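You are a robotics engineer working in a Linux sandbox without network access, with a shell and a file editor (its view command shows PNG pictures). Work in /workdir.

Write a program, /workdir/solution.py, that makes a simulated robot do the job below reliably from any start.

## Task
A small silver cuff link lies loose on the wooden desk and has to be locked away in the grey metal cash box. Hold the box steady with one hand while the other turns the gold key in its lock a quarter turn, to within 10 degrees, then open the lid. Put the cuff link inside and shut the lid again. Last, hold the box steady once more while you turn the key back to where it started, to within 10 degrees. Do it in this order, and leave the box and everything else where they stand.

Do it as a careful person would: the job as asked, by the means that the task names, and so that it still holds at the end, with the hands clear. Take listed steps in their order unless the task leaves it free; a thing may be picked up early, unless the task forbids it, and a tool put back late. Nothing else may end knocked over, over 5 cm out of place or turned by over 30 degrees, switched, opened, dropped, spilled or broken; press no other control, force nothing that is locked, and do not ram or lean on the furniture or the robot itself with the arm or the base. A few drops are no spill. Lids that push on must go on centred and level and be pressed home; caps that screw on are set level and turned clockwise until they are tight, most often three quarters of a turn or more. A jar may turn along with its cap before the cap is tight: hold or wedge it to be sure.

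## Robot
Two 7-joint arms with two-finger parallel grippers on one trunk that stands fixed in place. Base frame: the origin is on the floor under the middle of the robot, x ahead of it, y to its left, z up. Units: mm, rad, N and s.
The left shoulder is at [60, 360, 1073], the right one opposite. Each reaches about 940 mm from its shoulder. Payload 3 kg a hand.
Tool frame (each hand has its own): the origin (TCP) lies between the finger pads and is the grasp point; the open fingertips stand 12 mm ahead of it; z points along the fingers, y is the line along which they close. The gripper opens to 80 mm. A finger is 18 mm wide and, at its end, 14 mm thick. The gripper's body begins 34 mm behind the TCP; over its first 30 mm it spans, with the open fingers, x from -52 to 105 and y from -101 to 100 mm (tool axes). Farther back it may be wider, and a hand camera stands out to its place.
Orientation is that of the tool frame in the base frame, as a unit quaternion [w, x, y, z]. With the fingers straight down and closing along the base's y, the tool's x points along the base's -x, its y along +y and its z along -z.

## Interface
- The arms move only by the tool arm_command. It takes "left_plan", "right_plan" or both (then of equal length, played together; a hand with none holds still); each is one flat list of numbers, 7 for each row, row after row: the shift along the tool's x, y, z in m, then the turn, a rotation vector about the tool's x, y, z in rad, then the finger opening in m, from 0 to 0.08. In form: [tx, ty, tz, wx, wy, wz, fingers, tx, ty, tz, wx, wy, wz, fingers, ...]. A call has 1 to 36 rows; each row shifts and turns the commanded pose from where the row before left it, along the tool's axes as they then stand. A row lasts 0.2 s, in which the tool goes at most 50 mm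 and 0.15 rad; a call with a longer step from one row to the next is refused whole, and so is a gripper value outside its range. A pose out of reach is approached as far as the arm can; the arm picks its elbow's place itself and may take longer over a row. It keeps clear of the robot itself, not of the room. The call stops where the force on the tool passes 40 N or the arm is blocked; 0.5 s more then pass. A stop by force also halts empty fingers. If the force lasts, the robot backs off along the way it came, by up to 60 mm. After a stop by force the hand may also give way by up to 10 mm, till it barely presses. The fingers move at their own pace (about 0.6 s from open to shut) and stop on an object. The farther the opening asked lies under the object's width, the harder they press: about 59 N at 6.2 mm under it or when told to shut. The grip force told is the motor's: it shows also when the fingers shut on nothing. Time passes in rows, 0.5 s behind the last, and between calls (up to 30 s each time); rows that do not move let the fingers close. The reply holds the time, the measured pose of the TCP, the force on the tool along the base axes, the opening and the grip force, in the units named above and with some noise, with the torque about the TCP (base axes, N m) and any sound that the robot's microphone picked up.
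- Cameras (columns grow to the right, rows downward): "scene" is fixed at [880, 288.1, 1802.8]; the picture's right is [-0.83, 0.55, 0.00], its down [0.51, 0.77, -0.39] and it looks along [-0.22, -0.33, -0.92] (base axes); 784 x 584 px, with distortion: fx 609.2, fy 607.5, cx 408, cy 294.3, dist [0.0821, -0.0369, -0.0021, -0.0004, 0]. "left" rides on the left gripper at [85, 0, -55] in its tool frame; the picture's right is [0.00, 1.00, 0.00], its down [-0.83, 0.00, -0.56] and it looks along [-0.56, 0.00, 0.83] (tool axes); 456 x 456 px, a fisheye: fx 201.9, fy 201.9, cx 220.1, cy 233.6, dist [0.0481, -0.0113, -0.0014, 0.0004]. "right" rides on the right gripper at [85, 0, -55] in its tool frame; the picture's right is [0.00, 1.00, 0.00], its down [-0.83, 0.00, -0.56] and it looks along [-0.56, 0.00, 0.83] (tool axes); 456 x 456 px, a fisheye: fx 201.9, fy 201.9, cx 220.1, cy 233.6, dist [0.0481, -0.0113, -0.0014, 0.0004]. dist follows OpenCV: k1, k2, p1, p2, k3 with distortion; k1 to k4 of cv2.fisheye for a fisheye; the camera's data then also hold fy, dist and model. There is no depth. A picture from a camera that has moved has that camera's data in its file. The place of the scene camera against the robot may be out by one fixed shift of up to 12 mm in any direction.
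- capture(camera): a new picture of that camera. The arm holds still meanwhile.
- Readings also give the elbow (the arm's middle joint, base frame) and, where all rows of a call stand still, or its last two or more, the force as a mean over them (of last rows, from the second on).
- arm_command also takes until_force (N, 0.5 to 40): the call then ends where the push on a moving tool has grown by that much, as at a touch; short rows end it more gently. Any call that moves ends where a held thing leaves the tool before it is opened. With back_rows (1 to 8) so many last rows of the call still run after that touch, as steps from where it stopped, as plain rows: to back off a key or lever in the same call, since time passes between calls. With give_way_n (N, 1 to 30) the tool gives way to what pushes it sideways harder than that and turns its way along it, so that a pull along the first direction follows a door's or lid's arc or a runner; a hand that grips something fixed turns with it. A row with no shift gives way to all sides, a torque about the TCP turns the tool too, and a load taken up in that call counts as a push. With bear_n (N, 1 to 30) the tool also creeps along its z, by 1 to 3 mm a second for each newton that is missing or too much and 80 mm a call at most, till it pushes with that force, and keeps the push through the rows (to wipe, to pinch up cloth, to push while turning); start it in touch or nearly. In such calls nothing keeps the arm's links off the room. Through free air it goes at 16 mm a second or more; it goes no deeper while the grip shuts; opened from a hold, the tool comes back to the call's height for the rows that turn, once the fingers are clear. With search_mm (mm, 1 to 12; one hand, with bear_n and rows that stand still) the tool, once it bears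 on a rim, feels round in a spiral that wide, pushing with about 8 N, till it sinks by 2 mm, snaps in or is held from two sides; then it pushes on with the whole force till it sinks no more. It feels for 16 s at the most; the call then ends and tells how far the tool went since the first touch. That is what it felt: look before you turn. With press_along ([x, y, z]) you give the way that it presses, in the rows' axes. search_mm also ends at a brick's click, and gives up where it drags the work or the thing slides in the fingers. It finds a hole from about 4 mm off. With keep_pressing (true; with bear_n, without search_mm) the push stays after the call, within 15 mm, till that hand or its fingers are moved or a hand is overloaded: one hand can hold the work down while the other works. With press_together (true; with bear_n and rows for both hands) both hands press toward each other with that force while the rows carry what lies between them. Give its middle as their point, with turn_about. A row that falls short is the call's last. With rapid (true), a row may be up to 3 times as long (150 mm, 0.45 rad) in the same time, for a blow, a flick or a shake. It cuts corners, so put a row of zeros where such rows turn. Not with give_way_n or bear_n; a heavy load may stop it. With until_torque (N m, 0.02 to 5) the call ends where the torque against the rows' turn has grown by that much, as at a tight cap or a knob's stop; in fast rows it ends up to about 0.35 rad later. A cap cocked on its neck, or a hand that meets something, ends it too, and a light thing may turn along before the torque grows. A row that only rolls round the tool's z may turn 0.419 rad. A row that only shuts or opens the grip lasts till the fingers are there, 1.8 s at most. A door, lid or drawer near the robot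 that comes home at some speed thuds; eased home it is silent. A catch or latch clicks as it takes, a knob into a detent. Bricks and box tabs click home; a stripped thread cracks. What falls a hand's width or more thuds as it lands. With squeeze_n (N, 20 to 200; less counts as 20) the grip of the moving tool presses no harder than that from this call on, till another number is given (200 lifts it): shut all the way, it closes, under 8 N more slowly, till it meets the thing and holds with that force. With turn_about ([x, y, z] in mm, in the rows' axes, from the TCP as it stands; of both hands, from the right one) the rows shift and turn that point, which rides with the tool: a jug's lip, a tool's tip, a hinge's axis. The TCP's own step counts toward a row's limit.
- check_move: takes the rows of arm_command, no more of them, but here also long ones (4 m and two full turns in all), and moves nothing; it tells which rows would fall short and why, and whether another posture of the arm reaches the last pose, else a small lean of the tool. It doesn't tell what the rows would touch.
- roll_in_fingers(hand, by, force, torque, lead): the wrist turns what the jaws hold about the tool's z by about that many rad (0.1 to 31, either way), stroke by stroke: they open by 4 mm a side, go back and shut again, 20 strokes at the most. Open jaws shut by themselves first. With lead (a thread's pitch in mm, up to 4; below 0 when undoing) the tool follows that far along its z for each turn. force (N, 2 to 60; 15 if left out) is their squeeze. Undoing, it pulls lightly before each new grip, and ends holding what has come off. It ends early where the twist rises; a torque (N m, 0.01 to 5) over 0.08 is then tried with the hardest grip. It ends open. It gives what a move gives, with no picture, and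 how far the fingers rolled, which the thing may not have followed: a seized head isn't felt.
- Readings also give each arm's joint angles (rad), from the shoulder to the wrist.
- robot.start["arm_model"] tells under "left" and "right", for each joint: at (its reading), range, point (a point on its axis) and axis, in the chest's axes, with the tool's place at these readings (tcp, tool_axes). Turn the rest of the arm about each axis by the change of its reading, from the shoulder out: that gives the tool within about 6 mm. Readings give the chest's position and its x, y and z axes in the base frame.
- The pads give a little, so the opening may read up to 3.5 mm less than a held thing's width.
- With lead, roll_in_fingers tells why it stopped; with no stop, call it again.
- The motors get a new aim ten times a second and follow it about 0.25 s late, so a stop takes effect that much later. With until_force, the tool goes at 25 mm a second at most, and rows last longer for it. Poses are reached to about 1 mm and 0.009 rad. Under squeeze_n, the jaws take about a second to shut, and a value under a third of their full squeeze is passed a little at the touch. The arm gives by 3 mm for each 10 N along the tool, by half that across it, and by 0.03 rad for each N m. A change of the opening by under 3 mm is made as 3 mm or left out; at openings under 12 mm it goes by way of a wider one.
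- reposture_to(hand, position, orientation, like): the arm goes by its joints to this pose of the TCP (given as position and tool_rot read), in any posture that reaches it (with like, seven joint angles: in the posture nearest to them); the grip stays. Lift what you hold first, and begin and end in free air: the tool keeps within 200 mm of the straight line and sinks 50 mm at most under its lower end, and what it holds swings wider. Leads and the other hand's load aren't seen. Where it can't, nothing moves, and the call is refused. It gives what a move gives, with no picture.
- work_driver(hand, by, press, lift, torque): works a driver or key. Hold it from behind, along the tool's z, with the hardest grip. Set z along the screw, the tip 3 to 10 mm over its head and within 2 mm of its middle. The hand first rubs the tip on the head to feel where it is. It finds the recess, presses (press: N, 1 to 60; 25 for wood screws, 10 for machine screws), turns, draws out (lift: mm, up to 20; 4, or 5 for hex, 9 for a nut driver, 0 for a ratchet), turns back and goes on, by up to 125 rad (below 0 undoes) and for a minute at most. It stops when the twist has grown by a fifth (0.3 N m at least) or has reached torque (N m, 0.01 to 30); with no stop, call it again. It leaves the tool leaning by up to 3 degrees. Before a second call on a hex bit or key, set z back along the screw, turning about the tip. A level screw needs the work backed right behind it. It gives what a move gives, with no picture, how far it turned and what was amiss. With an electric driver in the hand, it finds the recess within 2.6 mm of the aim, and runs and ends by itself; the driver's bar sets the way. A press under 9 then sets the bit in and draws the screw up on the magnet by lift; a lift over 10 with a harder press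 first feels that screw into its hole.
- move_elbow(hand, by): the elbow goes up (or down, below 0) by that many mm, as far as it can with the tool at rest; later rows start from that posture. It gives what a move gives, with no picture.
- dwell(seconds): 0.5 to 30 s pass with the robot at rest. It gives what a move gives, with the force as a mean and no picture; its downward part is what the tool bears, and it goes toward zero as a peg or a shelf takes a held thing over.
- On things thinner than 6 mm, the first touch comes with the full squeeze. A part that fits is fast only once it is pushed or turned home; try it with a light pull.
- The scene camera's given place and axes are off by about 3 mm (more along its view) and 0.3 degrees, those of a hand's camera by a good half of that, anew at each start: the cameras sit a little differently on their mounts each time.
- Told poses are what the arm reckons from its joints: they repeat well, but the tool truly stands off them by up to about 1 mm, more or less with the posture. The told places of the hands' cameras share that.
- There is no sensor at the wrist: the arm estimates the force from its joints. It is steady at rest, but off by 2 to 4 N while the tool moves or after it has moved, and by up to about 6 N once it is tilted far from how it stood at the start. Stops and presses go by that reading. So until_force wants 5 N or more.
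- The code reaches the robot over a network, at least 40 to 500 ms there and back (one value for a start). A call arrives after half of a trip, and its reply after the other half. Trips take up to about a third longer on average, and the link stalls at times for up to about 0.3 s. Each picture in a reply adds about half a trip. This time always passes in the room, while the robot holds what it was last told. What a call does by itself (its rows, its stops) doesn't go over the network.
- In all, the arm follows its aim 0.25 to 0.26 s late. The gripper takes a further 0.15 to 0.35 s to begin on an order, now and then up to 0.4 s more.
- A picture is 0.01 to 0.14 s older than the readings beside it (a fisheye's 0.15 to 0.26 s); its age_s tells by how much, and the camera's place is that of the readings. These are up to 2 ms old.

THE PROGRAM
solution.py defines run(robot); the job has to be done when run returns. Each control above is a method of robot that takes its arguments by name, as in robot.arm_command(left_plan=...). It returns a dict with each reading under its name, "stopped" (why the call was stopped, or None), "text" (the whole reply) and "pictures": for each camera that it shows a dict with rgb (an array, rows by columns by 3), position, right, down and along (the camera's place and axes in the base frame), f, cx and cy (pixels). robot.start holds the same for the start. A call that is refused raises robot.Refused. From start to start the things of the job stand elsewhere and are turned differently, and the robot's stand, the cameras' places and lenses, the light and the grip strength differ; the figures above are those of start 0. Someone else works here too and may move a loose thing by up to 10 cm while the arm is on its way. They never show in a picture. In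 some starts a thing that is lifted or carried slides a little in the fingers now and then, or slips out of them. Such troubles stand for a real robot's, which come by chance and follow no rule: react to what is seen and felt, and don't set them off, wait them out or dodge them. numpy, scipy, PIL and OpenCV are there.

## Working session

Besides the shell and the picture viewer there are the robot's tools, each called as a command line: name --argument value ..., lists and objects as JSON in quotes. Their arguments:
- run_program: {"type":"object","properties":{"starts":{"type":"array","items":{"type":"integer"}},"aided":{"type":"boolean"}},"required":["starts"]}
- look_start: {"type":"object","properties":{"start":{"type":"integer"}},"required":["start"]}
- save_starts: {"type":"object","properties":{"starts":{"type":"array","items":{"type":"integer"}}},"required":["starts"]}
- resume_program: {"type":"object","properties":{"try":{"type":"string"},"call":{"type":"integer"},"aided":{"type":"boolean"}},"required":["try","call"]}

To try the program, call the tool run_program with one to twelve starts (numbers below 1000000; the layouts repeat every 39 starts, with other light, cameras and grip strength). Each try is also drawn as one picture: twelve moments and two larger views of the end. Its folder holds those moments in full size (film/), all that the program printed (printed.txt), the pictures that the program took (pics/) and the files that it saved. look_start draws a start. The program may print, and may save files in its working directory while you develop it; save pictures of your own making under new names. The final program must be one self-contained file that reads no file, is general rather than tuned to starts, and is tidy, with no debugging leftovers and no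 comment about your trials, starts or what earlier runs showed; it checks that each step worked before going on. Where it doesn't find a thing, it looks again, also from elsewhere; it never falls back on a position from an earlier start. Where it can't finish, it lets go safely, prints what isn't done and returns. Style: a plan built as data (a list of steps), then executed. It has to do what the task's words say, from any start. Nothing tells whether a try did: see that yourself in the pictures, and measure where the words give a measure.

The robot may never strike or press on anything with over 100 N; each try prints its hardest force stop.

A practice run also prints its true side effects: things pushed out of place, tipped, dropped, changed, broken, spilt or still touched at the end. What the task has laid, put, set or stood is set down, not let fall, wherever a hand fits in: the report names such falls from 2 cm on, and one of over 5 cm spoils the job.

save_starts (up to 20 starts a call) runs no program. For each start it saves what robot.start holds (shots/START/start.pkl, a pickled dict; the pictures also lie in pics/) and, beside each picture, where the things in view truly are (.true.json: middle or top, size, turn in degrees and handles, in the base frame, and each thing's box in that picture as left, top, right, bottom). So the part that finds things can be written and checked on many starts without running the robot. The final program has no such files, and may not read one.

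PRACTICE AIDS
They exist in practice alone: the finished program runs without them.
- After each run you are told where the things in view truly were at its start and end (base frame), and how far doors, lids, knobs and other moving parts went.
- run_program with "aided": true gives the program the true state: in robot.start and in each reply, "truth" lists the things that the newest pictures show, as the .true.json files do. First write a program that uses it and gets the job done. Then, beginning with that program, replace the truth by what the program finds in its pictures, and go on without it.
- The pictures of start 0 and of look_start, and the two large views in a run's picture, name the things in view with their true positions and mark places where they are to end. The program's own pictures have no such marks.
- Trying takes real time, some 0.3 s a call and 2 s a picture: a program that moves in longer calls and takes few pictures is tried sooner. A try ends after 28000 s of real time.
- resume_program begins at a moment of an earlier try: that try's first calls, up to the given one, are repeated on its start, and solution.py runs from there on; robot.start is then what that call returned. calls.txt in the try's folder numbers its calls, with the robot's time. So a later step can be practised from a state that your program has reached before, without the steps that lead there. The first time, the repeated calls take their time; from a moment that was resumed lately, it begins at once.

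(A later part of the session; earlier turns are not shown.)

```bash
cd /workdir; cat src/e_plan.py
```

```text
# ---------------------------------------------------------------- choosing how to stand

Way = collections.namedtuple("Way", "cost hand path postures opening detail")


def penalty(gap, want):
    """A cost that grows as a gap falls short of the wanted one."""
    return (np.maximum(want - gap, 0) / want) ** 2


def hand_gap(paths, opening, solids, points=None):
    """The least gap between the hand and some solids, for each path of tool poses."""
    points = hand_points(opening) if points is None else points
    cloud = points @ paths[..., :3, :3].swapaxes(-1, -2) + paths[..., None, :3, 3]
    gaps = solids(cloud) if callable(solids) else distance(cloud, solids)
    return gaps.reshape(len(paths), -1).min(1)


class Planner:
    """Finds postures that reach, and that keep clear of the box, the desk, the room and the other arm."""

    def __init__(self, arms, room):
        self.arms, self.room = arms, room

    def ways(self, hand, paths, opening, costs, details, solids, most=250):
        """Those paths that an arm can follow, the best first."""
        arm = self.arms[hand]
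        keep = np.flatnonzero(arm.in_reach(paths).all(1))
        if len(keep):
            gap = hand_gap(paths[keep], opening, self.room)
            costs = np.array(costs, float)
            costs[keep] += 3 * penalty(gap, 30)
            keep = keep[gap > 4]
            keep = keep[np.argsort(costs[keep])][:most]
        if not len(keep):
            return []
        first, ok = arm.solve(paths[keep, 0])
        postures, good = arm.follow(paths[keep], first)
        centres = arm.centres(postures.reshape(-1, 7))
        to_room = (self.room(centres) - arm.RADII).reshape(len(keep), -1).min(1)
        to_box = (distance(centres, solids) - arm.RADII).reshape(len(keep), -1).min(1)
        costs = costs[keep] + arm.strain(postures).max(1) + 3 * penalty(to_room, 35) + 2 * penalty(to_box, 20)
        good &= ok & (to_room > 4) & (to_box > 4)
        return [Way(costs[i], hand, paths[keep[i]], postures[i], opening, details[keep[i]])
                for i in np.argsort(costs) if good[i]]

    def beside(self, way, poses, hand, paths, opening, costs, solids):
        """The cheapest way for a hand that keeps clear of the other hand, at some poses of that one's way."""
        keep = np.flatnonzero(self.arms[hand].in_reach(paths).all(1))
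        if not len(keep):
            return None
        busy = [s for k in poses for s in self.arms[way.hand].solids(way.postures[k], way.path[k], way.opening)]
        gaps = np.minimum(hand_gap(paths[keep], opening, busy, hand_points(opening)[::2]),
                          hand_gap(paths[keep], opening, busy, WRIST) - WRIST_RADIUS)
        keep, gaps = keep[gaps > 10], gaps[gaps > 10]
        found = self.ways(hand, paths[keep], opening, costs[keep] + 3 * penalty(gaps, 28), keep, solids + busy, 60)
        return found[0] if found else None

    @staticmethod
    def best_pair(ways, partner, tries=14):
        """The way that is cheapest together with its partner, if any has one."""
        best = (np.inf, None, None)
        for way in sorted(ways, key=lambda way: way.cost)[:tries]:
            other = partner(way) if way.cost + 1 < best[0] else None
            if other and way.cost + other.cost < best[0]:
                best = (way.cost + other.cost, way, other)
        return best

    @staticmethod
    @functools.cache
    def holds():
        """Paths in the box frame that press both open fingertips on the lid, and their costs.

        The push at the key tends to swing the box round the holding fingers, the less so the nearer they are to it.
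        """
        turns = [turn(EZ, heading) @ turn(EY, tilt) @ pointing(-EZ, EX)
                 for heading in range(0, 360, 15) for tilt in (-45, -30, -15, 0, 15)]
        tips = finger_points(WIDE_OPEN)
        touches = np.array([pose((x, y, TOP - (tips @ axes[2]).min()), axes)
                            for axes in turns for x in (-25, 0, 25) for y in range(-80, 81, 20)])
        here = np.eye(4)
        feet = np.einsum("nij,kj->nki", touches[:, :3], [(0, 47, 12, 1), (0, -47, 12, 1)])
        clear = (np.abs(feet[..., :2]) < [FRONT - 16, SIDE - 20]).all((1, 2))
        clear &= hand_gap(touches[:, None], WIDE_OPEN, box_solids(here), PALM) > 8
        clear &= hand_gap(touches[:, None], WIDE_OPEN, lid_solids(here, 0)[2:], tips) > 6
        touches = touches[clear]
        costs = (60 - touches[:, 0, 3]) / 35 + np.abs(touches[:, 1, 3]) / 400 + 1 + touches[:, 2, 2]
        return np.stack([touches @ pose(-60 * EZ), touches], 1), costs

    def key_ways(self, hand, box, strokes, opening, goal, sense, failed):
        """Ways to make one of the strokes: the more progress the better, and rather not of a kind that has failed."""
        if not strokes:
            return []
        paths = np.array([s.path for s in strokes])
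        keep = np.flatnonzero(self.arms[hand].in_reach(box @ paths).all(1))
        if not len(keep):
            return []
        here = np.eye(4)
        gaps = hand_gap(paths[keep, 1:3], opening, body_solids(here) + lid_solids(here, 0) + [desk_solid(here)])
        keep, gaps = keep[gaps > 2.5], gaps[gaps > 2.5]
        left = np.array([sense * (goal - strokes[i].end) + 4 for i in keep])
        costs = np.array([strokes[i].cost + 2 * failed.count(strokes[i].kind) for i in keep])
        costs += 4 * penalty(gaps, 7) + np.where(left > 0, 1 + left / 15, 0)
        return self.ways(hand, box @ paths[keep], opening, costs, [strokes[i] for i in keep],
                         box_solids(box) + [desk_solid(box)])

    def key(self, box, angle, goal, keep=None, failed=()):
        """The way for the next stroke at the key, and the way for the hand that steadies the box meanwhile."""
        sense, pairs = np.sign(goal - angle), []
        kinds = [(pinch_strokes(angle, goal), PINCH_OPEN), (press_strokes(angle, goal), WIDE_OPEN)]
        holds, costs = self.holds()
        for hand, other in (HANDS, HANDS[::-1]):
            ways = [way for kind in kinds for way in self.key_ways(hand, box, *kind, goal, sense, failed)]
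            same = keep is not None and keep.hand == other and np.arange(len(holds)) == keep.detail
            pairs.append(self.best_pair(ways, lambda way: self.beside(
                way, range(4), other, box @ holds, WIDE_OPEN, costs - 0.7 * same, box_solids(box))))
        return min(pairs, key=lambda pair: pair[0])[1:]

    def lid_ways(self, hand, box, widest):
        """Ways to swing the lid open so far."""
        here, found = np.eye(4), []
        for swings, opening in ((handle_swings(widest), HANDLE_OPEN), (tab_swings(widest), WIDE_OPEN)):
            paths = np.array([s.path for s in swings])
            gaps = np.min([hand_gap(paths[:, k + 1, None], opening, box_solids(here, angle) + [desk_solid(here)], PALM)
                           for k, angle in enumerate(swings[0].angles)], 0)
            keep = np.flatnonzero(gaps > 4)
            costs = np.array([s.cost for s in swings]) + 3 * penalty(gaps, 12)
            found += self.ways(hand, box @ paths[keep], opening, costs[keep], [swings[i] for i in keep],
                               box_solids(box) + [desk_solid(box)])
        return sorted(found, key=lambda way: way.cost)

    def lid_and_link(self, box, carriers):
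        """A way to open the lid, a way for one of the carriers to set the link down, and the lid's angle meanwhile.

        The lid is laid back on its stop if an arm can do that; else one hand holds it up for the other.
        """
        paths, costs, _ = link_places()
        options = []
        for angle, dislike in ((LID_STOP, 0), (72, 2), (60, 5)):
            if options and min(option[0] for option in options) < dislike + 2:
                break
            solids = lid_solids(box, angle)
            gaps = hand_gap(box @ paths, LINK_FREE, solids, HULL)
            free, price = box @ paths[gaps > 6], (costs + 3 * penalty(gaps, 25))[gaps > 6]
            for carrier, hand in itertools.product(carriers, HANDS):
                if angle == LID_STOP:
                    places = self.ways(carrier, free, LINK_FREE, price, price, solids)
                    pair = self.best_pair(self.lid_ways(hand, box, angle) if places else [], lambda _: places[0])
                elif hand != carrier:
                    pair = self.best_pair(self.lid_ways(hand, box, angle), lambda way: self.beside(
                        way, [-1], carrier, free, LINK_FREE, price, solids), 60)
                else:
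                    continue
                options.append((pair[0] + dislike, *pair[1:], angle))
        return min(options, key=lambda option: option[0])[1:]

    def reaches(self, hand, spot):
        paths = np.array([[pose(spot + LINK_GRIP * EZ, axes)] for axes in downward_axes(range(0, 360, 45), (18,))])
        return bool(self.ways(hand, paths, LINK_OPEN, np.zeros(len(paths)), paths, []))

    def carry_link(self, place, spot, box, solids):
        """A way to take the link from a spot and bring it to its place: short, low, and straight if the lid allows."""
        above, share = place.path[0], np.linspace(0, 1, 13)
        first, last = spot + (LINK_GRIP + 14) * EZ, above[:3, 3]
        corners = [carry(box, turn(EZ, heading) @ EX * far) for heading in range(0, 360, 20) for far in (230, 300)]
        tracks = []
        for corner, rise, top in itertools.product([(first + last) / 2, *corners], (0, 0.25, 0.5, 0.7), (0, 80, 170)):
            ends = np.array([first, corner, last])[:, :2]
            run = np.cumsum([0, *np.linalg.norm(np.diff(ends, axis=0), axis=1)])
            height = np.interp(share, (rise, rise + 0.2, 0.92, 1), (first[2], last[2] + top, last[2] + top, last[2]))
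            track = np.column_stack([np.interp(share * run[2], run, line) for line in ends.T] + [height])
            tracks.append((track, (run[2] + 3 * (run[2] - np.linalg.norm(ends[2] - ends[0]))) / 300
                           + (height - first[2]).mean() / 40))
        options = []
        for axes in downward_axes(range(0, 360, 30), (18,)):
            spin = Rotation.from_matrix(axes.T @ above[:3, :3]).as_rotvec()
            grip = pose(spot + LINK_GRIP * EZ, axes)
            if hand_gap(grip[None, None], LINK_OPEN, solids + [desk_solid(box)])[0] > 2.5:
                turns = axes @ Rotation.from_rotvec(spin * (1.3 * share).clip(0, 1)[:, None]).as_matrix()
                options += [(cost + np.linalg.norm(spin) + 20 * (1 + axes[2, 2]), grip, turns, track)
                            for track, cost in tracks]
        options.sort(key=lambda option: option[0])
        cloud = np.vstack([HULL, [(0, 0, LINK_GRIP)]])
        for begin in range(0, min(len(options), 12000), 600):
            batch = options[begin:begin + 600]
            paths = np.array([[shifted(grip, 55 * EZ), grip, *map(pose, track, turns), place.path[1]]
                              for _, grip, turns, track in batch])
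            gaps = hand_gap(paths[:, 3:-2], LINK_OPEN, solids, cloud)
            costs = np.array([option[0] for option in batch]) + 3 * penalty(gaps, 20)
            found = self.ways(place.hand, paths[gaps > 8], LINK_OPEN, costs[gaps > 8], gaps[gaps > 8], solids, 60)
            if found:
                return found[0]
        return None

    def look(self, hand, target, toward, far, solids, within=50):
        """A way to put a hand's camera at about that distance from a target, on the side that is given."""
        sides = np.array([turn(EZ, heading) @ turn(EY, -height) @ EX
                          for height in (25, 40, 55, 70, 85) for heading in range(0, 360, 20 if height < 80 else 90)])
        off = np.degrees(np.arccos(np.clip(sides @ unit(toward), -1, 1)))
        paths, costs = [], []
        for side, miss in zip(sides[off < within], off[off < within]):
            for spin, scale, aim in itertools.product(range(0, 360, 30), (1, 1.3), (0, 25)):
                axes = turn(side, spin) @ pointing(-side, EZ + EX) @ turn(EX, -aim) @ LENS_AXES.T
                paths.append([pose(target + scale * far * side - axes @ LENS, axes)])
                costs.append((miss / 25) ** 2 + 3 * (scale - 1) + aim / 50)
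        paths = np.array(paths)
        gaps = hand_gap(paths, WIDE_OPEN, solids, HULL)
        keep = gaps > 18
        found = self.ways(hand, paths[keep], WIDE_OPEN, (costs + 3 * penalty(gaps, 50))[keep], gaps[keep], solids, 100)
        return found[0] if found else None

    def gaps(self, hand, postures, solids):
        """The least gap between an arm and everything else, in each posture."""
        arm = self.arms[hand]
        tcp, axes, _ = arm.forward(postures)
        cloud = np.concatenate([HULL @ axes.swapaxes(1, 2) + tcp[:, None], arm.centres(postures)], 1)
        radii = np.concatenate([np.zeros(len(HULL)), arm.RADII])
        return (np.minimum(distance(cloud, solids), self.room(cloud)) - radii).min(1)

    def stopovers(self, hand, ends):
        """Postures from which to come at the ends of a route: backed off, raised, drawn in, and with the hand turned."""
        arm, random, found = self.arms[hand], np.random.default_rng(0), []
        for q, other in (ends, ends[::-1]):
            tool = arm.tool_at(q)
            ways = np.array([-tool[:3, 2], EZ, unit((arm.shoulder - tool[:3, 3]) * [1, 1, 0]), EY * np.sign(arm.shoulder[1])])
            shifts = np.vstack([60 * ways, 150 * ways, random.uniform(-0.3, 1, (32, 4)) @ ways * random.uniform(60, 240, (32, 1))])
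            near, ok = arm.descend(np.array([shifted(tool, by) for by in shifts]), np.tile(q, (len(shifts), 1)), 15, 0.05)
            turned = near[ok][8:] + random.uniform(0, 1, (max(ok.sum() - 8, 0), 1)) * (other - q) * [0, 0, 0, 0, 1, 1, 1]
            found += [*near[ok], *turned.clip(arm.low + 0.1, arm.high - 0.1)]
        return np.array(found).reshape(-1, 7)

    def route(self, hand, start, goal, solids):
        """Postures that lead through free air from one posture to another, or None."""
        ends = np.array([start, goal])
        least = min(20.0, self.gaps(hand, ends, solids).min() - 3)
        nodes = np.vstack([ends, self.stopovers(hand, ends)])
        gaps = self.gaps(hand, nodes, solids)
        nodes, crowded = nodes[gaps > least], penalty(gaps[gaps > least], 60)
        lengths = np.abs((nodes[:, None] - nodes) * [1, 1, 1, 1, 0.6, 0.6, 0.3]).max(2)
        costs, checked = 0.3 + lengths + np.add.outer(crowded, crowded), set()
        for _ in range(600):
            _, before = csgraph.dijkstra(costs, indices=1, return_predecessors=True)
            if before[0] < 0:
                break
            order = [0]
            while order[-1] != 1:
                order.append(before[order[-1]])
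            legs = [(i, j) for i, j in zip(order, order[1:]) if (i, j) not in checked]
            if not legs:
                return list(nodes[order])
            for i, j in legs:
                gaps = self.gaps(hand, np.linspace(nodes[i], nodes[j], int(lengths[i, j] / 0.04) + 3), solids)
                cost = 0.3 + lengths[i, j] + max(penalty(gaps, 60).sum() / 3, crowded[i] + crowded[j])
                costs[i, j] = costs[j, i] = cost if gaps.min() > least else np.inf
                checked |= {(i, j), (j, i)}
        return None
```

```bash
cd /workdir; cat src/f_eyes.py src/g_room.py src/h_find.py
```

```text
# ---------------------------------------------------------------- pictures

DESK = 760.0


def told_frame(data):
    return pose(data["position"], np.column_stack([data["right"], data["down"], data["along"]]))


class Picture:
    """A picture with its camera's pose and lens. For a hand's camera, opening is that of its fingers."""

    def __init__(self, data, frame, opening=None):
        self.rgb = np.asarray(data["rgb"], np.float32)
        self.frame, self.position, self.opening = frame, frame[:3, 3], opening
        self.focal, self.centre = np.array([data["f"], data["fy"]]), np.array([data["cx"], data["cy"]])
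        self.dist, self.fisheye = np.array(data["dist"], float), data["model"] == "fisheye"

    def pixels(self, points):
        x, y, z = np.moveaxis(carry(inverse(self.frame), points), -1, 0)
        k = self.dist
        if self.fisheye:
            r = np.hypot(x, y) + 1e-9
            t = np.arctan2(r, z)
            gain = t * np.polyval([*k[3::-1], 1], t * t) / r
            u, v = x * gain, y * gain
        else:
            x, y = x / np.maximum(z, 1), y / np.maximum(z, 1)
            r2 = x * x + y * y
            gain = np.polyval([k[4], k[1], k[0], 1], np.minimum(r2, 1))
            u = x * gain + 2 * k[2] * x * y + k[3] * (r2 + 2 * x * x)
            v = y * gain + 2 * k[3] * x * y + k[2] * (r2 + 2 * y * y)
        return np.stack([u, v], -1) * self.focal + self.centre

    def shows(self, points):
        """Whether points are in view, and not behind the camera's own hand."""
        pixels = self.pixels(points)
        seen = ((pixels > 2) & (pixels < np.array(self.rgb.shape[1::-1]) - 3)).all(-1)
        if self.opening is not None:
            x, y, z = np.moveaxis(carry(inverse(self.frame), points) @ LENS_AXES.T, -1, 0)
            steps = LENS[0] / np.maximum(-x, 1e-3)
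            across, ahead = np.abs(y * steps), LENS[2] + z * steps
            finger = (ahead < 27) & (across > self.opening / 2 - 9) & (across < self.opening / 2 + 36)
            seen &= ~(finger | (ahead < -22)) & (np.linalg.norm(pixels - self.centre, axis=-1) < 1.06 * self.focal[0])
        return seen

    def colours(self, points):
        """The colours at points, given as an array of rows and columns."""
        u, v = np.moveaxis(np.float32(self.pixels(points)), -1, 0)
        return cv2.remap(self.rgb, u, v, cv2.INTER_CUBIC, borderMode=cv2.BORDER_REPLICATE)


def level_grid(centre, half, step):
    """A level grid of points round a centre."""
    x, y = np.meshgrid(*(np.arange(-h, h + step / 2, step) for h in np.broadcast_to(half, 2)), indexing="ij")
    return np.stack([x, y, 0 * x], -1) + centre


def warmth(colours):
    """About 0.4 for wood and brass, and about 0 for grey and white."""
    return (colours[..., 0] - colours[..., 2]) / (colours.sum(-1) + 20)


def edge_profiles(picture, points, ways, lines, offsets):
    """How well an edge, or a thin dark line, shows at offsets across each point; and the directions of the offsets."""
    across = unit(np.cross(ways, points - picture.position))
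    pixel = np.linalg.norm(points - picture.position, axis=1)[:, None] / picture.focal[0]

    def colours(pixels):
        spots = points[:, None] + (offsets + pixels * pixel)[..., None] * across[:, None]
        colour = sum(picture.colours(spots + k * pixel[..., None] * ways[:, None]) for k in (-1, 0, 1)).clip(0) / 3
        return np.stack([np.log(colour.mean(-1) + 20), 3 * warmth(colour)], -1)

    dark = np.minimum(colours(-1.7), colours(1.7))[..., 0] - colours(0)[..., 0]
    strength = np.where(lines[:, None], 3 * dark.clip(0), np.linalg.norm(colours(1) - colours(-1), axis=-1))
    return strength / (strength + 0.25), across


def fit_edges(pictures, frame, edges, spread, freedoms=np.eye(6)[:3]):
    """Moves a frame in three ways, by about the spread at most, till its edges fit the pictures; tells how well.

    For an eye, edges gives points, the edges' directions there, and which of them are thin dark lines.
    """
    moves = np.array(list(itertools.product(np.linspace(-1, 1, 13), repeat=3)))
    while True:
        offsets, profiles, levers = np.linspace(-3, 3, 97) * spread, [], []
        for picture in pictures:
            points, ways, lines = edges(carry(inverse(frame), picture.position))
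            seen = picture.shows(carry(frame, points))
            if seen.any():
                profile, across = edge_profiles(picture, carry(frame, points[seen]), ways[seen] @ frame[:3, :3].T,
                                                lines[seen], offsets)
                across = across @ frame[:3, :3]
                profiles.append(profile)
                levers.append(np.hstack([across, np.cross(points[seen], across)]) @ freedoms.T)
        if not profiles:
            return frame, 0.0
        profiles, levers = np.vstack(profiles), np.vstack(levers)
        scores = profiles[np.arange(len(levers)), np.int32(48.5 + 16 * moves @ levers.T).clip(0, 96)].mean(1)
        move = spread * moves[scores.argmax()] @ freedoms
        frame = frame @ pose(move[:3], Rotation.from_rotvec(move[3:]).as_matrix())
        if spread < 2:
            return frame, scores.max()
        spread /= 3


def finger_edges(_):
    """The outlines of the open fingers and their dark pads, as the hand's camera sees them."""
    ends = np.array([[(49.4, -4), (49.4, 9)], [(54.7, -4), (54.7, 9)], [(40, 10.4), (54, 10.4)],
                     [(56.3, -5.5), (66.5, -20.5)], [(47.5, -5.5), (39.8, -13.5)], [(33.5, -14), (38.5, -14)]])
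    ends = np.insert(np.vstack([ends, ends * [-1, 1]]), 0, FINGER_WIDE / 2, axis=2)
    points = np.linspace(ends[:, 0], ends[:, 1], 8).reshape(-1, 3)
    return points, np.tile(unit(ends[:, 1] - ends[:, 0]), (8, 1)), np.zeros(len(points), bool)


def camera_mount(shots, tool):
    """The pose of a hand's camera in the tool's frame, corrected by where its pictures show the open fingers."""
    told = inverse(tool) @ told_frame(shots[-1])
    return inverse(fit_edges([Picture(data, told) for data in shots], np.eye(4), finger_edges, 5.5)[0]) @ told


# ---------------------------------------------------------------- the room

def stereo_points(pictures, focal=170.0, half=270):
    """Points of the room, from pictures that one camera took at places side by side, facing the same way."""
    first = pictures[0]
    u, v = np.meshgrid(np.arange(-half, half + 1.0), np.arange(-half, half / 2))
    rays = np.stack([u / focal, v / focal, np.ones_like(u)], -1) @ first.frame[:3, :3].T
    flat, size = [], u.shape[::-1]
    for picture in pictures:
        far = picture.position + 1000 * rays
        colour = np.log(picture.colours(far).clip(0) + 25)
        detail = cv2.GaussianBlur(colour, (0, 0), 0.7) - cv2.GaussianBlur(colour, (0, 0), 2.5)
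        seen = cv2.erode(np.uint8(picture.shows(far)), np.ones((7, 7))) > 0
        flat.append((detail, np.float32(seen)))

    def window(image):
        return cv2.GaussianBlur(image, (0, 0), 2.0)

    def energy(image):
        return window((image * image).sum(-1))

    own, nearness, costs = energy(flat[0][0]), np.arange(0, 1 / 150, 1 / 14000), []
    for near in nearness:
        misses = []
        for picture, (detail, seen) in zip(pictures[1:], flat[1:]):
            x, y, _ = carry(inverse(first.frame), picture.position) * near * focal
            shift = np.float32([[1, 0, x], [0, 1, y]])
            detail = cv2.warpAffine(detail, shift, size)
            miss = energy(detail - flat[0][0]) / (energy(detail) + own + 1e-4)
            misses.append(np.where(cv2.warpAffine(seen, shift, size) > 0.99, miss, 1))
        costs.append((np.minimum(misses[0], misses[2]) + np.minimum(misses[1], misses[3])) / 2)
    costs = np.array(costs)
    best = costs.argmin(0).clip(1, len(costs) - 2)
    before, least, after = (np.take_along_axis(costs, (best + k)[None], 0)[0] for k in (-1, 0, 1))
    rival = np.where(np.abs(np.arange(len(costs))[:, None, None] - best) > 3, costs, 1).min(0)
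    near = (best + ((before - after) / (2 * (before + after - 2 * least) + 1e-6)).clip(-1, 1)) * nearness[1]
    slope = ndimage.gaussian_gradient_magnitude(flat[0][0].sum(-1), 0.8)
    sure = (flat[0][1] > 0) & (own > 6e-4) & (slope > 0.5 * ndimage.maximum_filter(slope, 7))
    sure &= (least < 0.2) & (rival > 2 * least + 0.03) & (near > 1 / 1500)
    return first.position + rays[sure] / near[sure, None]


class Room:
    """The distance to whatever stands on the desk or hangs over it."""

    LOW, SIZE, STEP = np.array([200, -900, DESK]), (115, 190, 75), 10.0

    def __init__(self, points):
        cells = np.int32(np.round((points[points[:, 2] > DESK + 22] - self.LOW) / self.STEP))
        counts = np.zeros(self.SIZE, np.float32)
        np.add.at(counts, tuple(cells[((cells >= 0) & (cells < self.SIZE)).all(1)].T), 1)
        taken = (counts > 0) & (27 * ndimage.uniform_filter(counts, 3) > 11.5)
        taken[..., :15] = np.maximum.accumulate(taken[..., 14::-1], 2)[..., ::-1]
        self.field = np.float32(self.STEP * ndimage.distance_transform_edt(~taken))

    def __call__(self, points):
        cells = np.moveaxis((points - self.LOW) / self.STEP, -1, 0)
        return ndimage.map_coordinates(self.field, cells, order=1, mode="nearest") - 2


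# ---------------------------------------------------------------- finding the box

FOOT, SEAM, SHOULDER = 7.0, 52.0, 75.5      # heights of the edges that show; the lid is domed above the last
SKIN, CORNER = np.array([82.8, 124.5, 0.0]), 5.0


def box_guesses(pictures, most=4, step=6.0):
    """Poses at which a grey top of the box's size shows in all pictures. Its front and back are not told apart."""
    grid = level_grid((750, 50, DESK + SHOULDER), (450, 750), step)
    grey, weight = 0, 1e-3
    for picture in pictures:
        colours, seen = picture.colours(grid), picture.shows(grid)
        grey = grey + seen * (1.3 - warmth(colours) / 0.2).clip(0, 1) * (colours.mean(-1) / 60).clip(0, 1)
        weight = weight + seen
    grey = np.float32(grey / weight) ** 2
    patch, scores = level_grid((0, 0, 0), 186, step), []
    for heading in range(0, 180, 4):
        out = (np.abs(patch @ turn(EZ, heading))[..., :2] - [FRONT, SIDE]).max(-1)
        inside, around = out < 0, (out > 0) & (out < 36)
        scores.append(cv2.filter2D(grey, -1, inside / inside.sum() - around / around.sum()))
    best, guesses = np.max(scores, 0), []
    for _ in range(most):
        at = np.unravel_index(best.argmax(), best.shape)
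        guesses.append(pose(grid[at] - SHOULDER * EZ, turn(EZ, 4 * np.argmax([score[at] for score in scores]))))
        best[np.linalg.norm(grid - grid[at], axis=-1) < 80] = -1
    return guesses


def box_edges(eye):
    """The shut box's outline and seam as an eye sees them."""
    edges = []
    for normal, way in ((EX, EY), (-EX, EY), (EY, EX), (-EY, EX)):
        line = normal * SKIN + np.arange(14 - SKIN @ way, SKIN @ way - 14, 4)[:, None] * way
        before = (eye - line[0]) @ normal
        if before < 0:
            dome = 5.5 * EZ - 10 * normal if eye[2] - SHOULDER < -0.55 * before else 0
            edges += [(point + SHOULDER * EZ + dome, way, False) for point in line]
        else:
            edges += [(point + FOOT * EZ, way, False) for point in line if abs(point[1]) > 20]
            edges += [(point + SEAM * EZ, way, True) for point in line if abs(point[1]) > 40 and normal[0] >= 0]
    for signs in itertools.product((-1, 1), (-1, 1), [0]):
        if np.prod(((eye - signs * SKIN) * signs)[:2]) < 0:
            centre = signs * (SKIN - CORNER)
            across = unit(np.cross(eye - centre, EZ))
            corner = centre + CORNER * across * np.sign(across @ signs)
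            edges += [(corner + height * EZ, EZ, False) for height in np.arange(FOOT + 3, SHOULDER - 3, 3)]
    points, ways, lines = map(np.array, zip(*edges))
    return points - 0.8 * EX, ways, lines


def fit_box(pictures, box, spread):
    return fit_edges(pictures, box, box_edges, spread, np.array([(*EX, 0, 0, 0), (*EY, 0, 0, 0), (0, 0, 0, *EZ / SIDE)]))


def key_edges(angle, eye):
    """The outlines of the key's bow and of the lock's round boss as an eye sees them."""
    normal, view = key_way(angle + 90), eye - KEY
    arc = np.radians(np.arange(-140, 141, 7))[:, None]
    out = np.cos(arc) * EX + np.sin(arc) * key_way(angle)
    bow = KEY + BOW * out - BOW_THICK / 2 * np.sign((view @ normal) * (out @ view))[:, None] * normal
    round_boss = key_way(np.arange(0, 360, 15))
    boss = KEY * (EY + EZ) + BOW * round_boss + np.where(round_boss @ view > 0, 82, 85)[:, None] * EX
    points = np.vstack([bow, boss])
    return points, np.vstack([np.cross(normal, out), np.cross(EX, round_boss)]), np.zeros(len(points), bool)


def fit_key(pictures, box, angles):
    """For each of the key's angles, how well it fits; and how far along the front the best fit lies from its place."""
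    fits = [fit_edges(pictures, box, functools.partial(key_edges, angle), 3.0) for angle in angles]
    scores = np.array([score for _, score in fits])
    return scores, (inverse(box) @ fits[scores.argmax()][0])[1, 3]


def lid_edges(eye):
    """The lid's outline, in its own frame."""
    middle, half, edges = np.array([-0.8, 0, (SEAM + SHOULDER) / 2]), SKIN + EZ * (SHOULDER - SEAM) / 2, []
    for a, b in itertools.combinations([EX, -EX, EY, -EY, EZ, -EZ], 2):
        way = np.abs(np.cross(a, b))
        if way.any() and ((eye - middle - a * half) @ a) * ((eye - middle - b * half) @ b) < 0:
            edges += [(middle + (a + b) * half + k * way, way, False) for k in np.arange(8 - half @ way, half @ way - 6, 4)]
    return tuple(map(np.array, zip(*edges)))


def lid_angle(pictures, box):
    """How far the lid stands open."""
    angles = np.arange(0, LID_STOP + 4, 3)
    return angles[np.argmax([fit_edges(pictures, box @ lid_frame(angle), lid_edges, 1.9)[1] for angle in angles])]


# ---------------------------------------------------------------- finding the cuff link

def link_map(picture, grid, step):
    """How much each point of a level grid looks like the link: a small drab spot, alone on plain and lighter ground."""
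    colours = cv2.GaussianBlur(np.log(picture.colours(grid).clip(0) + 15), (0, 0), 2.5 / step)
    middle = cv2.GaussianBlur(colours, (0, 0), 3 / step)
    ways = key_way(np.arange(0, 360, 22.5))[:, 1:]
    around = np.array([np.roll(colours, np.int32(np.round(way * radius / step)), (0, 1))
                       for radius in (19, 27) for way in ways])
    ground = np.median(around, 0)
    rough = np.median(np.linalg.norm(around - ground, axis=-1), 0)
    alone = np.sort(np.linalg.norm(around[:len(ways)] - middle, axis=-1), 0)[1] / 0.2
    red, green, blue = np.moveaxis(middle, -1, 0)
    drab = ((0.6 - (red - green)) / 0.15).clip(0, 1) * ((green - blue) / 0.1).clip(0, 1) * (red > blue)
    return (ground[..., 0] - red).clip(0, 0.5) * alone.clip(0, 1) * drab / (1 + (rough / 0.12) ** 2)


def link_spots(pictures, centre, half, step, free):
    """Places round a centre, on its level, that look like the link in the pictures: (likeness, place), the best first."""
    grid = level_grid(centre + 5 * EZ, np.add(half, 30), step)
    maps, seen = [], []
    for picture in pictures:
        slack = 2 * int((4 if picture.fisheye else 8) / step) + 1
        likeness = link_map(picture, grid, step)
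        maps.append(0.8 * ndimage.maximum_filter(likeness, slack) + 0.2 * likeness)
        seen.append(picture.shows(grid))
    views = np.sum(seen, 0)
    likeness = np.prod(np.where(seen, maps, 1), 0) ** (1 / np.maximum(views, 1))
    likeness *= (views >= min(2, len(pictures))) * free(grid) * (np.abs(grid - centre)[..., :2] <= half).all(-1)
    spots = []
    while len(spots) < 5 and likeness.max() > 0.04:
        at = np.unravel_index(likeness.argmax(), likeness.shape)
        spots.append((likeness[at], grid[at] - 5 * EZ))
        likeness[np.linalg.norm(grid - grid[at], axis=-1) < 30] = 0
    return spots
```

```bash
cd /workdir; cat src/i_job.py
```

```text
# ---------------------------------------------------------------- the job

LOCKED, UNLOCKED = 0.0, 90.0
OTHER = dict(zip(HANDS, HANDS[::-1]))
OUTWARD = {"left": 1, "right": -1}


class Worker:
    """What is known of the desk, and the ways of getting about and looking that all steps use."""

    def __init__(self, robot):
        self.robot, self.hands = robot, Hands(robot)
        self.planner = Planner(self.hands.arms, lambda points: np.full(points.shape[:-1], 1e3))
        self.mounts, self.scene_shift = {}, np.zeros(3)
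        self.box, self.lid = None, 0.0

    def solids(self, hand):
        """What a hand has to keep clear of, besides the room."""
        things = [] if self.box is None else box_solids(self.box, self.lid) + [desk_solid(self.box)]
        return things + self.hands.solids(OTHER[hand])

    def go(self, hand, poses, step=8.0, **options):
        stop = self.hands.move(hand, poses, step, **options)
        if stop:
            raise Trouble(f"the {hand} hand was stopped: {stop}")

    def travel(self, hand, tool, posture=None):
        """Goes through free air to a pose."""
        arm = self.hands.arms[hand]
        posture = arm.solve(tool[None])[0][0] if posture is None else posture
        route = self.planner.route(hand, self.hands.joints(hand), posture, self.solids(hand))
        if route is None:
            raise Trouble(f"there is no free way for the {hand} arm")
        stages = [q for a, b in zip(route, route[1:]) for q in np.linspace(a, b, int(np.abs(b - a).max()) + 2)[1:]]
        for q, there in zip(stages, [arm.tool_at(q) for q in stages[:-1]] + [tool]):
            stop = self.hands.reposture(hand, there, q)
            if stop:
                raise Trouble(f"the {hand} arm was stopped on its way: {stop}")

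    def approach(self, way):
        if abs(self.hands.asked[way.hand] - way.opening) > 1:
            self.hands.grip(way.hand, way.opening)
        self.travel(way.hand, way.path[0], way.postures[0])

    def park(self, *hands):
        for hand in hands:
            home = pose((400, 330 * OUTWARD[hand], 1150), pointing(-EZ, -EX))
            if np.linalg.norm(self.hands.tool(hand)[:3, 3] - home[:3, 3]) > 10:
                self.travel(hand, home)

    def shot(self, hand):
        self.hands.rest(hand, 1)
        return self.robot.capture(camera=hand)["pictures"][hand]

    def picture(self, hand):
        data = self.shot(hand)
        return Picture(data, self.hands.tool(hand) @ self.mounts[hand], self.hands.width(hand))

    def scene(self):
        data = self.robot.capture(camera="scene")["pictures"]["scene"]
        return Picture(data, shifted(told_frame(data), self.scene_shift))

    def look(self, hands, target, toward, far):
        """A picture of a target from about the given side and distance, by the hand that gets there best, or None."""
        ways = [self.planner.look(hand, target, toward, far, self.solids(hand)) for hand in hands]
        for way in sorted(filter(None, ways), key=lambda way: way.cost):
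            self.park(*(hand for hand in hands if hand != way.hand))
            self.approach(way)
            return self.picture(way.hand)
        return None


class Job(Worker):
    """The steps. Each checks its own work, and raises Trouble where that fails."""

    def __init__(self, robot):
        super().__init__(robot)
        self.key, self.spots = LOCKED, []
        self.hold = self.free_force = None       # the way of the hand that steadies the box, and its reading in free air
        self.swing = self.place = None           # the ways to swing the lid and to set the link down

    # -------- looking round

    def survey(self):
        """Draws both hands back, and takes five pictures with each, to find the box and what is in the way."""
        hands, points, views = self.hands, [], []
        axes = turn(EY, -40) @ pointing(-EZ, -EX)
        right, down, _ = (axes @ LENS_AXES).T
        stands = {hand: pose((430, 235 * OUTWARD[hand], 1190), axes) for hand in HANDS}
        for hand in HANDS:
            hands.grip(hand, WIDE_OPEN)
            self.travel(hand, stands[hand])
        for hand in HANDS:
            shots, tools = [], []
            for by in (right, down, -right, -down, 0 * down):
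                self.go(hand, [shifted(stands[hand], 65 * by)], 40)
                shots.append(self.shot(hand))
                tools.append(hands.tool(hand))
            self.mounts[hand] = camera_mount(shots, tools[-1])
            pictures = [Picture(data, tool @ self.mounts[hand], WIDE_OPEN) for data, tool in zip(shots, tools)]
            found = stereo_points(pictures[-1:] + pictures[:-1])
            points.append(found[distance(found, hands.solids(OTHER[hand])) > 50])
            views.append(pictures[-1])
        scene = self.scene()
        fits = [fit_box(views, guess, 12) for guess in box_guesses(views + [scene], 2)]
        self.box = fits[int(fits[1][1] > fits[0][1] + 0.08)][0]
        self.scene_shift += (self.box - fit_box([scene], self.box, 14)[0])[:3, 3]
        points = np.vstack(points)
        outline = [block(self.box, (-FRONT - 12, -SIDE, 0), (FRONT + 12, SIDE, BAR_TOP))]
        self.planner.room = Room(points[distance(points, outline) > 22])
        scene.frame = shifted(scene.frame, self.scene_shift)
        self.spots = self.desk_spots(views + [scene])

    def desk_spots(self, pictures):
        return [spot for _, spot in link_spots(pictures, np.array([750, 100, DESK]), (300, 650), 2.5, self.bare)]

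    def bare(self, points):
        return (distance(points, body_solids(self.box)) > 10) & (self.planner.room(points) > 12)

    def find_front(self):
        """Looks at the box's long sides, the nearer first, for the key."""
        self.park(*HANDS)
        half_turn = pose(axes=turn(EZ, 180))
        if self.box[:3, 0] @ self.box[:3, 3] > 0:
            self.box = self.box @ half_turn
        for _ in range(2):
            if self.read_key(HANDS) is not None:
                return
            self.box = self.box @ half_turn
        raise Trouble("no key is to be seen on the box")

    def read_key(self, hands, sides=(0,)):
        """Looks at the box's front, corrects the box's pose, and tells the key's angle, or None if no key shows."""
        pictures = [self.look(hands, carry(self.box, KEY), self.box[:3, :3] @ (1, side, 1.1), 165) for side in sides]
        pictures = list(filter(None, pictures))
        box, fit = fit_box(pictures, self.box, 9)
        if fit > 0.38:
            self.box = box
        angles = np.arange(-4, 95, 2.0)
        scores, aside = fit_key(pictures, self.box, angles)
        self.last = (pictures, fit, scores, aside)
        if scores.max() < 0.42:
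            return None
        self.box = self.box @ pose(0.7 * aside * EY)
        return float(np.clip(angles[scores.argmax()], LOCKED, UNLOCKED))

    # -------- the key

    def steady(self, way):
        """Sets a hand's open fingertips on the lid."""
        hands, hand = self.hands, way.hand
        self.approach(way)
        self.go(hand, [shifted(way.path[1], 8 * EZ)], 10)
        self.hold, self.free_force = way, hands.force(hand)
        hands.nudge(hand, -16 * EZ, 2, until_force=6)
        pressed = hands.bear(hand, -15 * EZ, self.free_force, 4)
        if not -10 < (hands.tool(hand) - way.path[1])[2, 3] < 4:
            raise Trouble("the shut lid is not where the hand feels for it")

    def release(self):
        if self.hold:
            way, self.hold = self.hold, None
            self.hands.bear(way.hand, -4 * EZ, self.free_force)
            self.hands.nudge(way.hand, 15 * EZ, 5)
            self.hands.move(way.hand, [way.path[0]])

    def pinch(self, way):
        hands, hand = self.hands, way.hand
        first, last, lean, flip = way.detail.rolls
        hands.bear(self.hold.hand, -18 * EZ, self.free_force)
        self.go(hand, [way.path[1] @ pose(-6 * EZ)], 6)
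        self.go(hand, [way.path[1]], 3)
        hands.grip(hand, 0)
        hands.rest(hand)
        if first != last:
            rolls = np.linspace(first, last, abs(last - first) // 5 + 1)[1:]
            hands.move(hand, [self.box @ pinch_tool(roll, lean, flip) for roll in rolls], 5)
        hands.grip(hand, way.opening)
        self.go(hand, [way.path[3]], 6)

    def press(self, way, sense):
        """Presses harder and harder, dragging the rim along a little, till the finger has gone the whole way."""
        hands, hand = self.hands, way.hand
        push, aim = self.box[:3, :3] @ way.detail.push, self.box[:3, :3] @ turn(EX, 15 * sense) @ way.detail.push
        hands.bear(self.hold.hand, -30 * EZ - 9 * aim * [1, 1, 0], self.free_force)
        self.go(hand, [way.path[1] @ pose(-6 * EZ)], 6)
        self.go(hand, [way.path[1], shifted(way.path[1], 2 * push)], 3)
        zero = hands.force(hand)
        most = 37.5 + min(zero @ aim, 0)
        for _ in range(20):
            force = zero - hands.force(hand)
            if force @ aim > most - 3 or (hands.tool(hand) - way.path[2])[:3, 3] @ push > 4:
                break
            missing = aim * min(max(force @ aim, 0) + 7, most) - force
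            if hands.nudge(hand, 0.38 * missing / max(1, np.linalg.norm(missing) / 9), 2.5):
                break
        hands.bear(hand, 0 * EZ, zero, 6)
        hands.nudge(hand, -3 * push, 3)
        self.go(hand, [way.path[3]], 6)

    def turn_key(self, goal):
        """Stroke after stroke, with the other hand on the lid, till the key is seen to stand at the goal."""
        failed = []
        for _ in range(14):
            if abs(self.key - goal) <= 5:
                self.release()
                return self.park(*HANDS)
            sense = np.sign(goal - self.key)
            way, hold = self.planner.key(self.box, self.key, goal, self.hold, failed)
            if way is None:
                raise Trouble("no arm reaches the key")
            if not self.hold or (self.hold.hand, self.hold.detail) != (hold.hand, hold.detail):
                self.release()
                self.park(way.hand)
                self.steady(hold)
            self.approach(way)
            if way.detail.push is None:
                self.pinch(way)
            else:
                self.press(way, sense)
            before, seen = self.key, self.read_key([way.hand], (-0.6, 0.6))
            self.key = float(np.clip(way.detail.end, LOCKED, UNLOCKED)) if seen is None else seen
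            if sense * (self.key - before) < 6:
                failed.append(way.detail.kind)
        raise Trouble("the key does not turn far enough")

    # -------- the lid

    def seen_lid(self, hands):
        target = carry(self.box, (-30, 0, 100))
        toward = self.box[:3, 0] * 0.3 - unit(self.box[:3, 3] * [1, 1, 0]) + EZ
        pictures = list(filter(None, [self.look(hands, target, toward, 330), self.scene()]))
        self.last = pictures
        return lid_angle(pictures, self.box)

    def take_handle(self, hand):
        if not 4 < self.hands.grip(hand, 0) < 13:
            self.hands.grip(hand, HANDLE_OPEN)
            raise Trouble("the fingers missed the lid's handle")

    def open_lid(self):
        """Lays the lid back on its stop, or holds it up where no arm can do that."""
        hands = self.hands
        carriers = [hand for hand in HANDS if self.planner.reaches(hand, self.spots[0])]
        way, self.place, angle = self.planner.lid_and_link(self.box, carriers)
        if way is None:
            raise Trouble("the arms do not reach both the lid and the inside of the box")
        self.approach(way)
        self.go(way.hand, [way.path[1] @ pose(-8 * EZ)], 6)
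        self.go(way.hand, [way.path[1]], 3)
        if way.detail.pinched:
            self.take_handle(way.hand)
        self.swing, self.lid = way, angle
        self.go(way.hand, way.path[2:-1])
        if angle == LID_STOP:
            hands.grip(way.hand, way.opening)
            self.go(way.hand, [way.path[-1]], 4)
            self.park(OTHER[self.place.hand])
        if self.seen_lid([self.place.hand]) < angle - 20:
            self.shut_lid()
            raise Trouble("the lid did not come up")

    def shut_lid(self):
        """Goes back along the way that opened the lid."""
        way = self.swing
        self.park(OTHER[way.hand])
        if self.lid == LID_STOP:
            self.approach(way._replace(path=way.path[::-1], postures=way.postures[::-1]))
            self.go(way.hand, [way.path[-2]], 4)
            if way.detail.pinched:
                self.take_handle(way.hand)
        self.hands.move(way.hand, way.path[-3:0:-1], 6)
        self.hands.grip(way.hand, way.opening)
        self.swing, self.lid = None, 0.0
        self.go(way.hand, [way.path[0]], 6)
        if self.seen_lid([way.hand]) > 6:
            raise Trouble("the lid is not shut")
        self.park(way.hand)

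    # -------- the cuff link

    def near_spot(self, hand, guess, half, pictures):
        """Where the link lies near a guess, by these pictures and one more from a little aside, or None."""
        tool = self.hands.tool(hand)
        self.go(hand, [shifted(tool, 30 * unit(np.cross(tool[:3, 0], EZ)) + 10 * EZ)], 20)
        pictures = pictures + [self.picture(hand)]
        spots = link_spots(pictures, guess, half, 1.0, self.bare)
        self.last = (pictures, spots)
        return spots[0][1] if spots and spots[0][0] > 0.1 else None

    def find_link(self, hand):
        """Looks closely at each likely spot; if the link is at none, looks over the whole desk again."""
        for _ in range(2):
            for guess in self.spots[:4]:
                picture = self.look([hand], guess, EZ - 0.3 * unit(guess * [1, 1, 0]), 200)
                spot = self.near_spot(hand, guess, 130, [picture]) if picture else None
                if spot is not None:
                    return spot
            self.park(hand)
            self.spots = self.desk_spots([self.picture(hand), self.scene()])
        raise Trouble("the cuff link is not to be seen")

    def put_link(self):
        """Takes the link by its bar, and sets it down on the box's floor."""
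        hands, hand = self.hands, self.place.hand
        spot = self.find_link(hand)
        self.spots = [spot]
        way = self.planner.carry_link(self.place, spot, self.box, self.solids(hand)[:-17] + self.solids(hand)[-16:])
        if way is None:
            raise Trouble("the arm does not reach the cuff link")
        self.approach(way)
        self.go(hand, [shifted(way.path[1], 25 * EZ)], 10)
        there = link_spots([self.picture(hand)], spot, 10, 1.0, self.bare)
        if not there or there[0][0] < 0.06:
            self.go(hand, [way.path[0]])
            raise Trouble("the cuff link has gone from its place")
        self.go(hand, [way.path[1]], 5)
        hands.grip(hand, 0)
        hands.rest(hand)
        if not 1 < hands.width(hand) < 30:
            raise Trouble("the fingers missed the cuff link")
        stop = hands.move(hand, [*way.path[2:-1], shifted(way.path[-1], 12 * EZ)], 12)
        if stop or hands.width(hand) < 1:
            self.spots = [hands.tool(hand)[:3, 3] * [1, 1, 0] + DESK * EZ]
            raise Trouble("the cuff link has slipped from the fingers")
        hands.move(hand, [shifted(way.path[-1], -EZ)], 3, until_force=7)
        hands.grip(hand, LINK_FREE)
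        self.go(hand, [way.path[-2]])

    # -------- the end

    def back_off(self):
        """Lets go of the box and the key, and draws the hands back from whatever they are at."""
        self.release()
        for hand in HANDS:
            holds_lid = self.swing is not None and self.swing.hand == hand and self.lid < LID_STOP
            tool = self.hands.tool(hand)
            if not holds_lid and tool[2, 3] < DESK + 260:
                self.hands.grip(hand, max(self.hands.asked[hand], LINK_FREE))
                self.hands.move(hand, [tool @ pose(-45 * EZ)], 6)

    def clear_hands(self):
        self.park(*HANDS)


Step = collections.namedtuple("Step", "what action arguments tries")

PLAN = [
    Step("find the cash box", Job.survey, (), 2),
    Step("find the key", Job.find_front, (), 2),
    Step("turn the key a quarter turn", Job.turn_key, (UNLOCKED,), 3),
    Step("open the lid", Job.open_lid, (), 3),
    Step("put the cuff link in the box", Job.put_link, (), 6),
    Step("shut the lid", Job.shut_lid, (), 3),
    Step("turn the key back", Job.turn_key, (LOCKED,), 3),
    Step("clear the hands", Job.clear_hands, (), 2),
]


def attempt(job, step):
    for _ in range(step.tries):
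        try:
            step.action(job, *step.arguments)
            return True
        except (Trouble, job.robot.Refused) as trouble:
            print(f"Trying to {step.what}: {trouble}")
            job.back_off()
    return False


def run(robot):
    job = Job(robot)
    for done, step in enumerate(PLAN):
        if not attempt(job, step):
            print("Not done:", "; ".join(step.what for step in PLAN[done:]))
            return
    print("The cuff link is locked away.")
```

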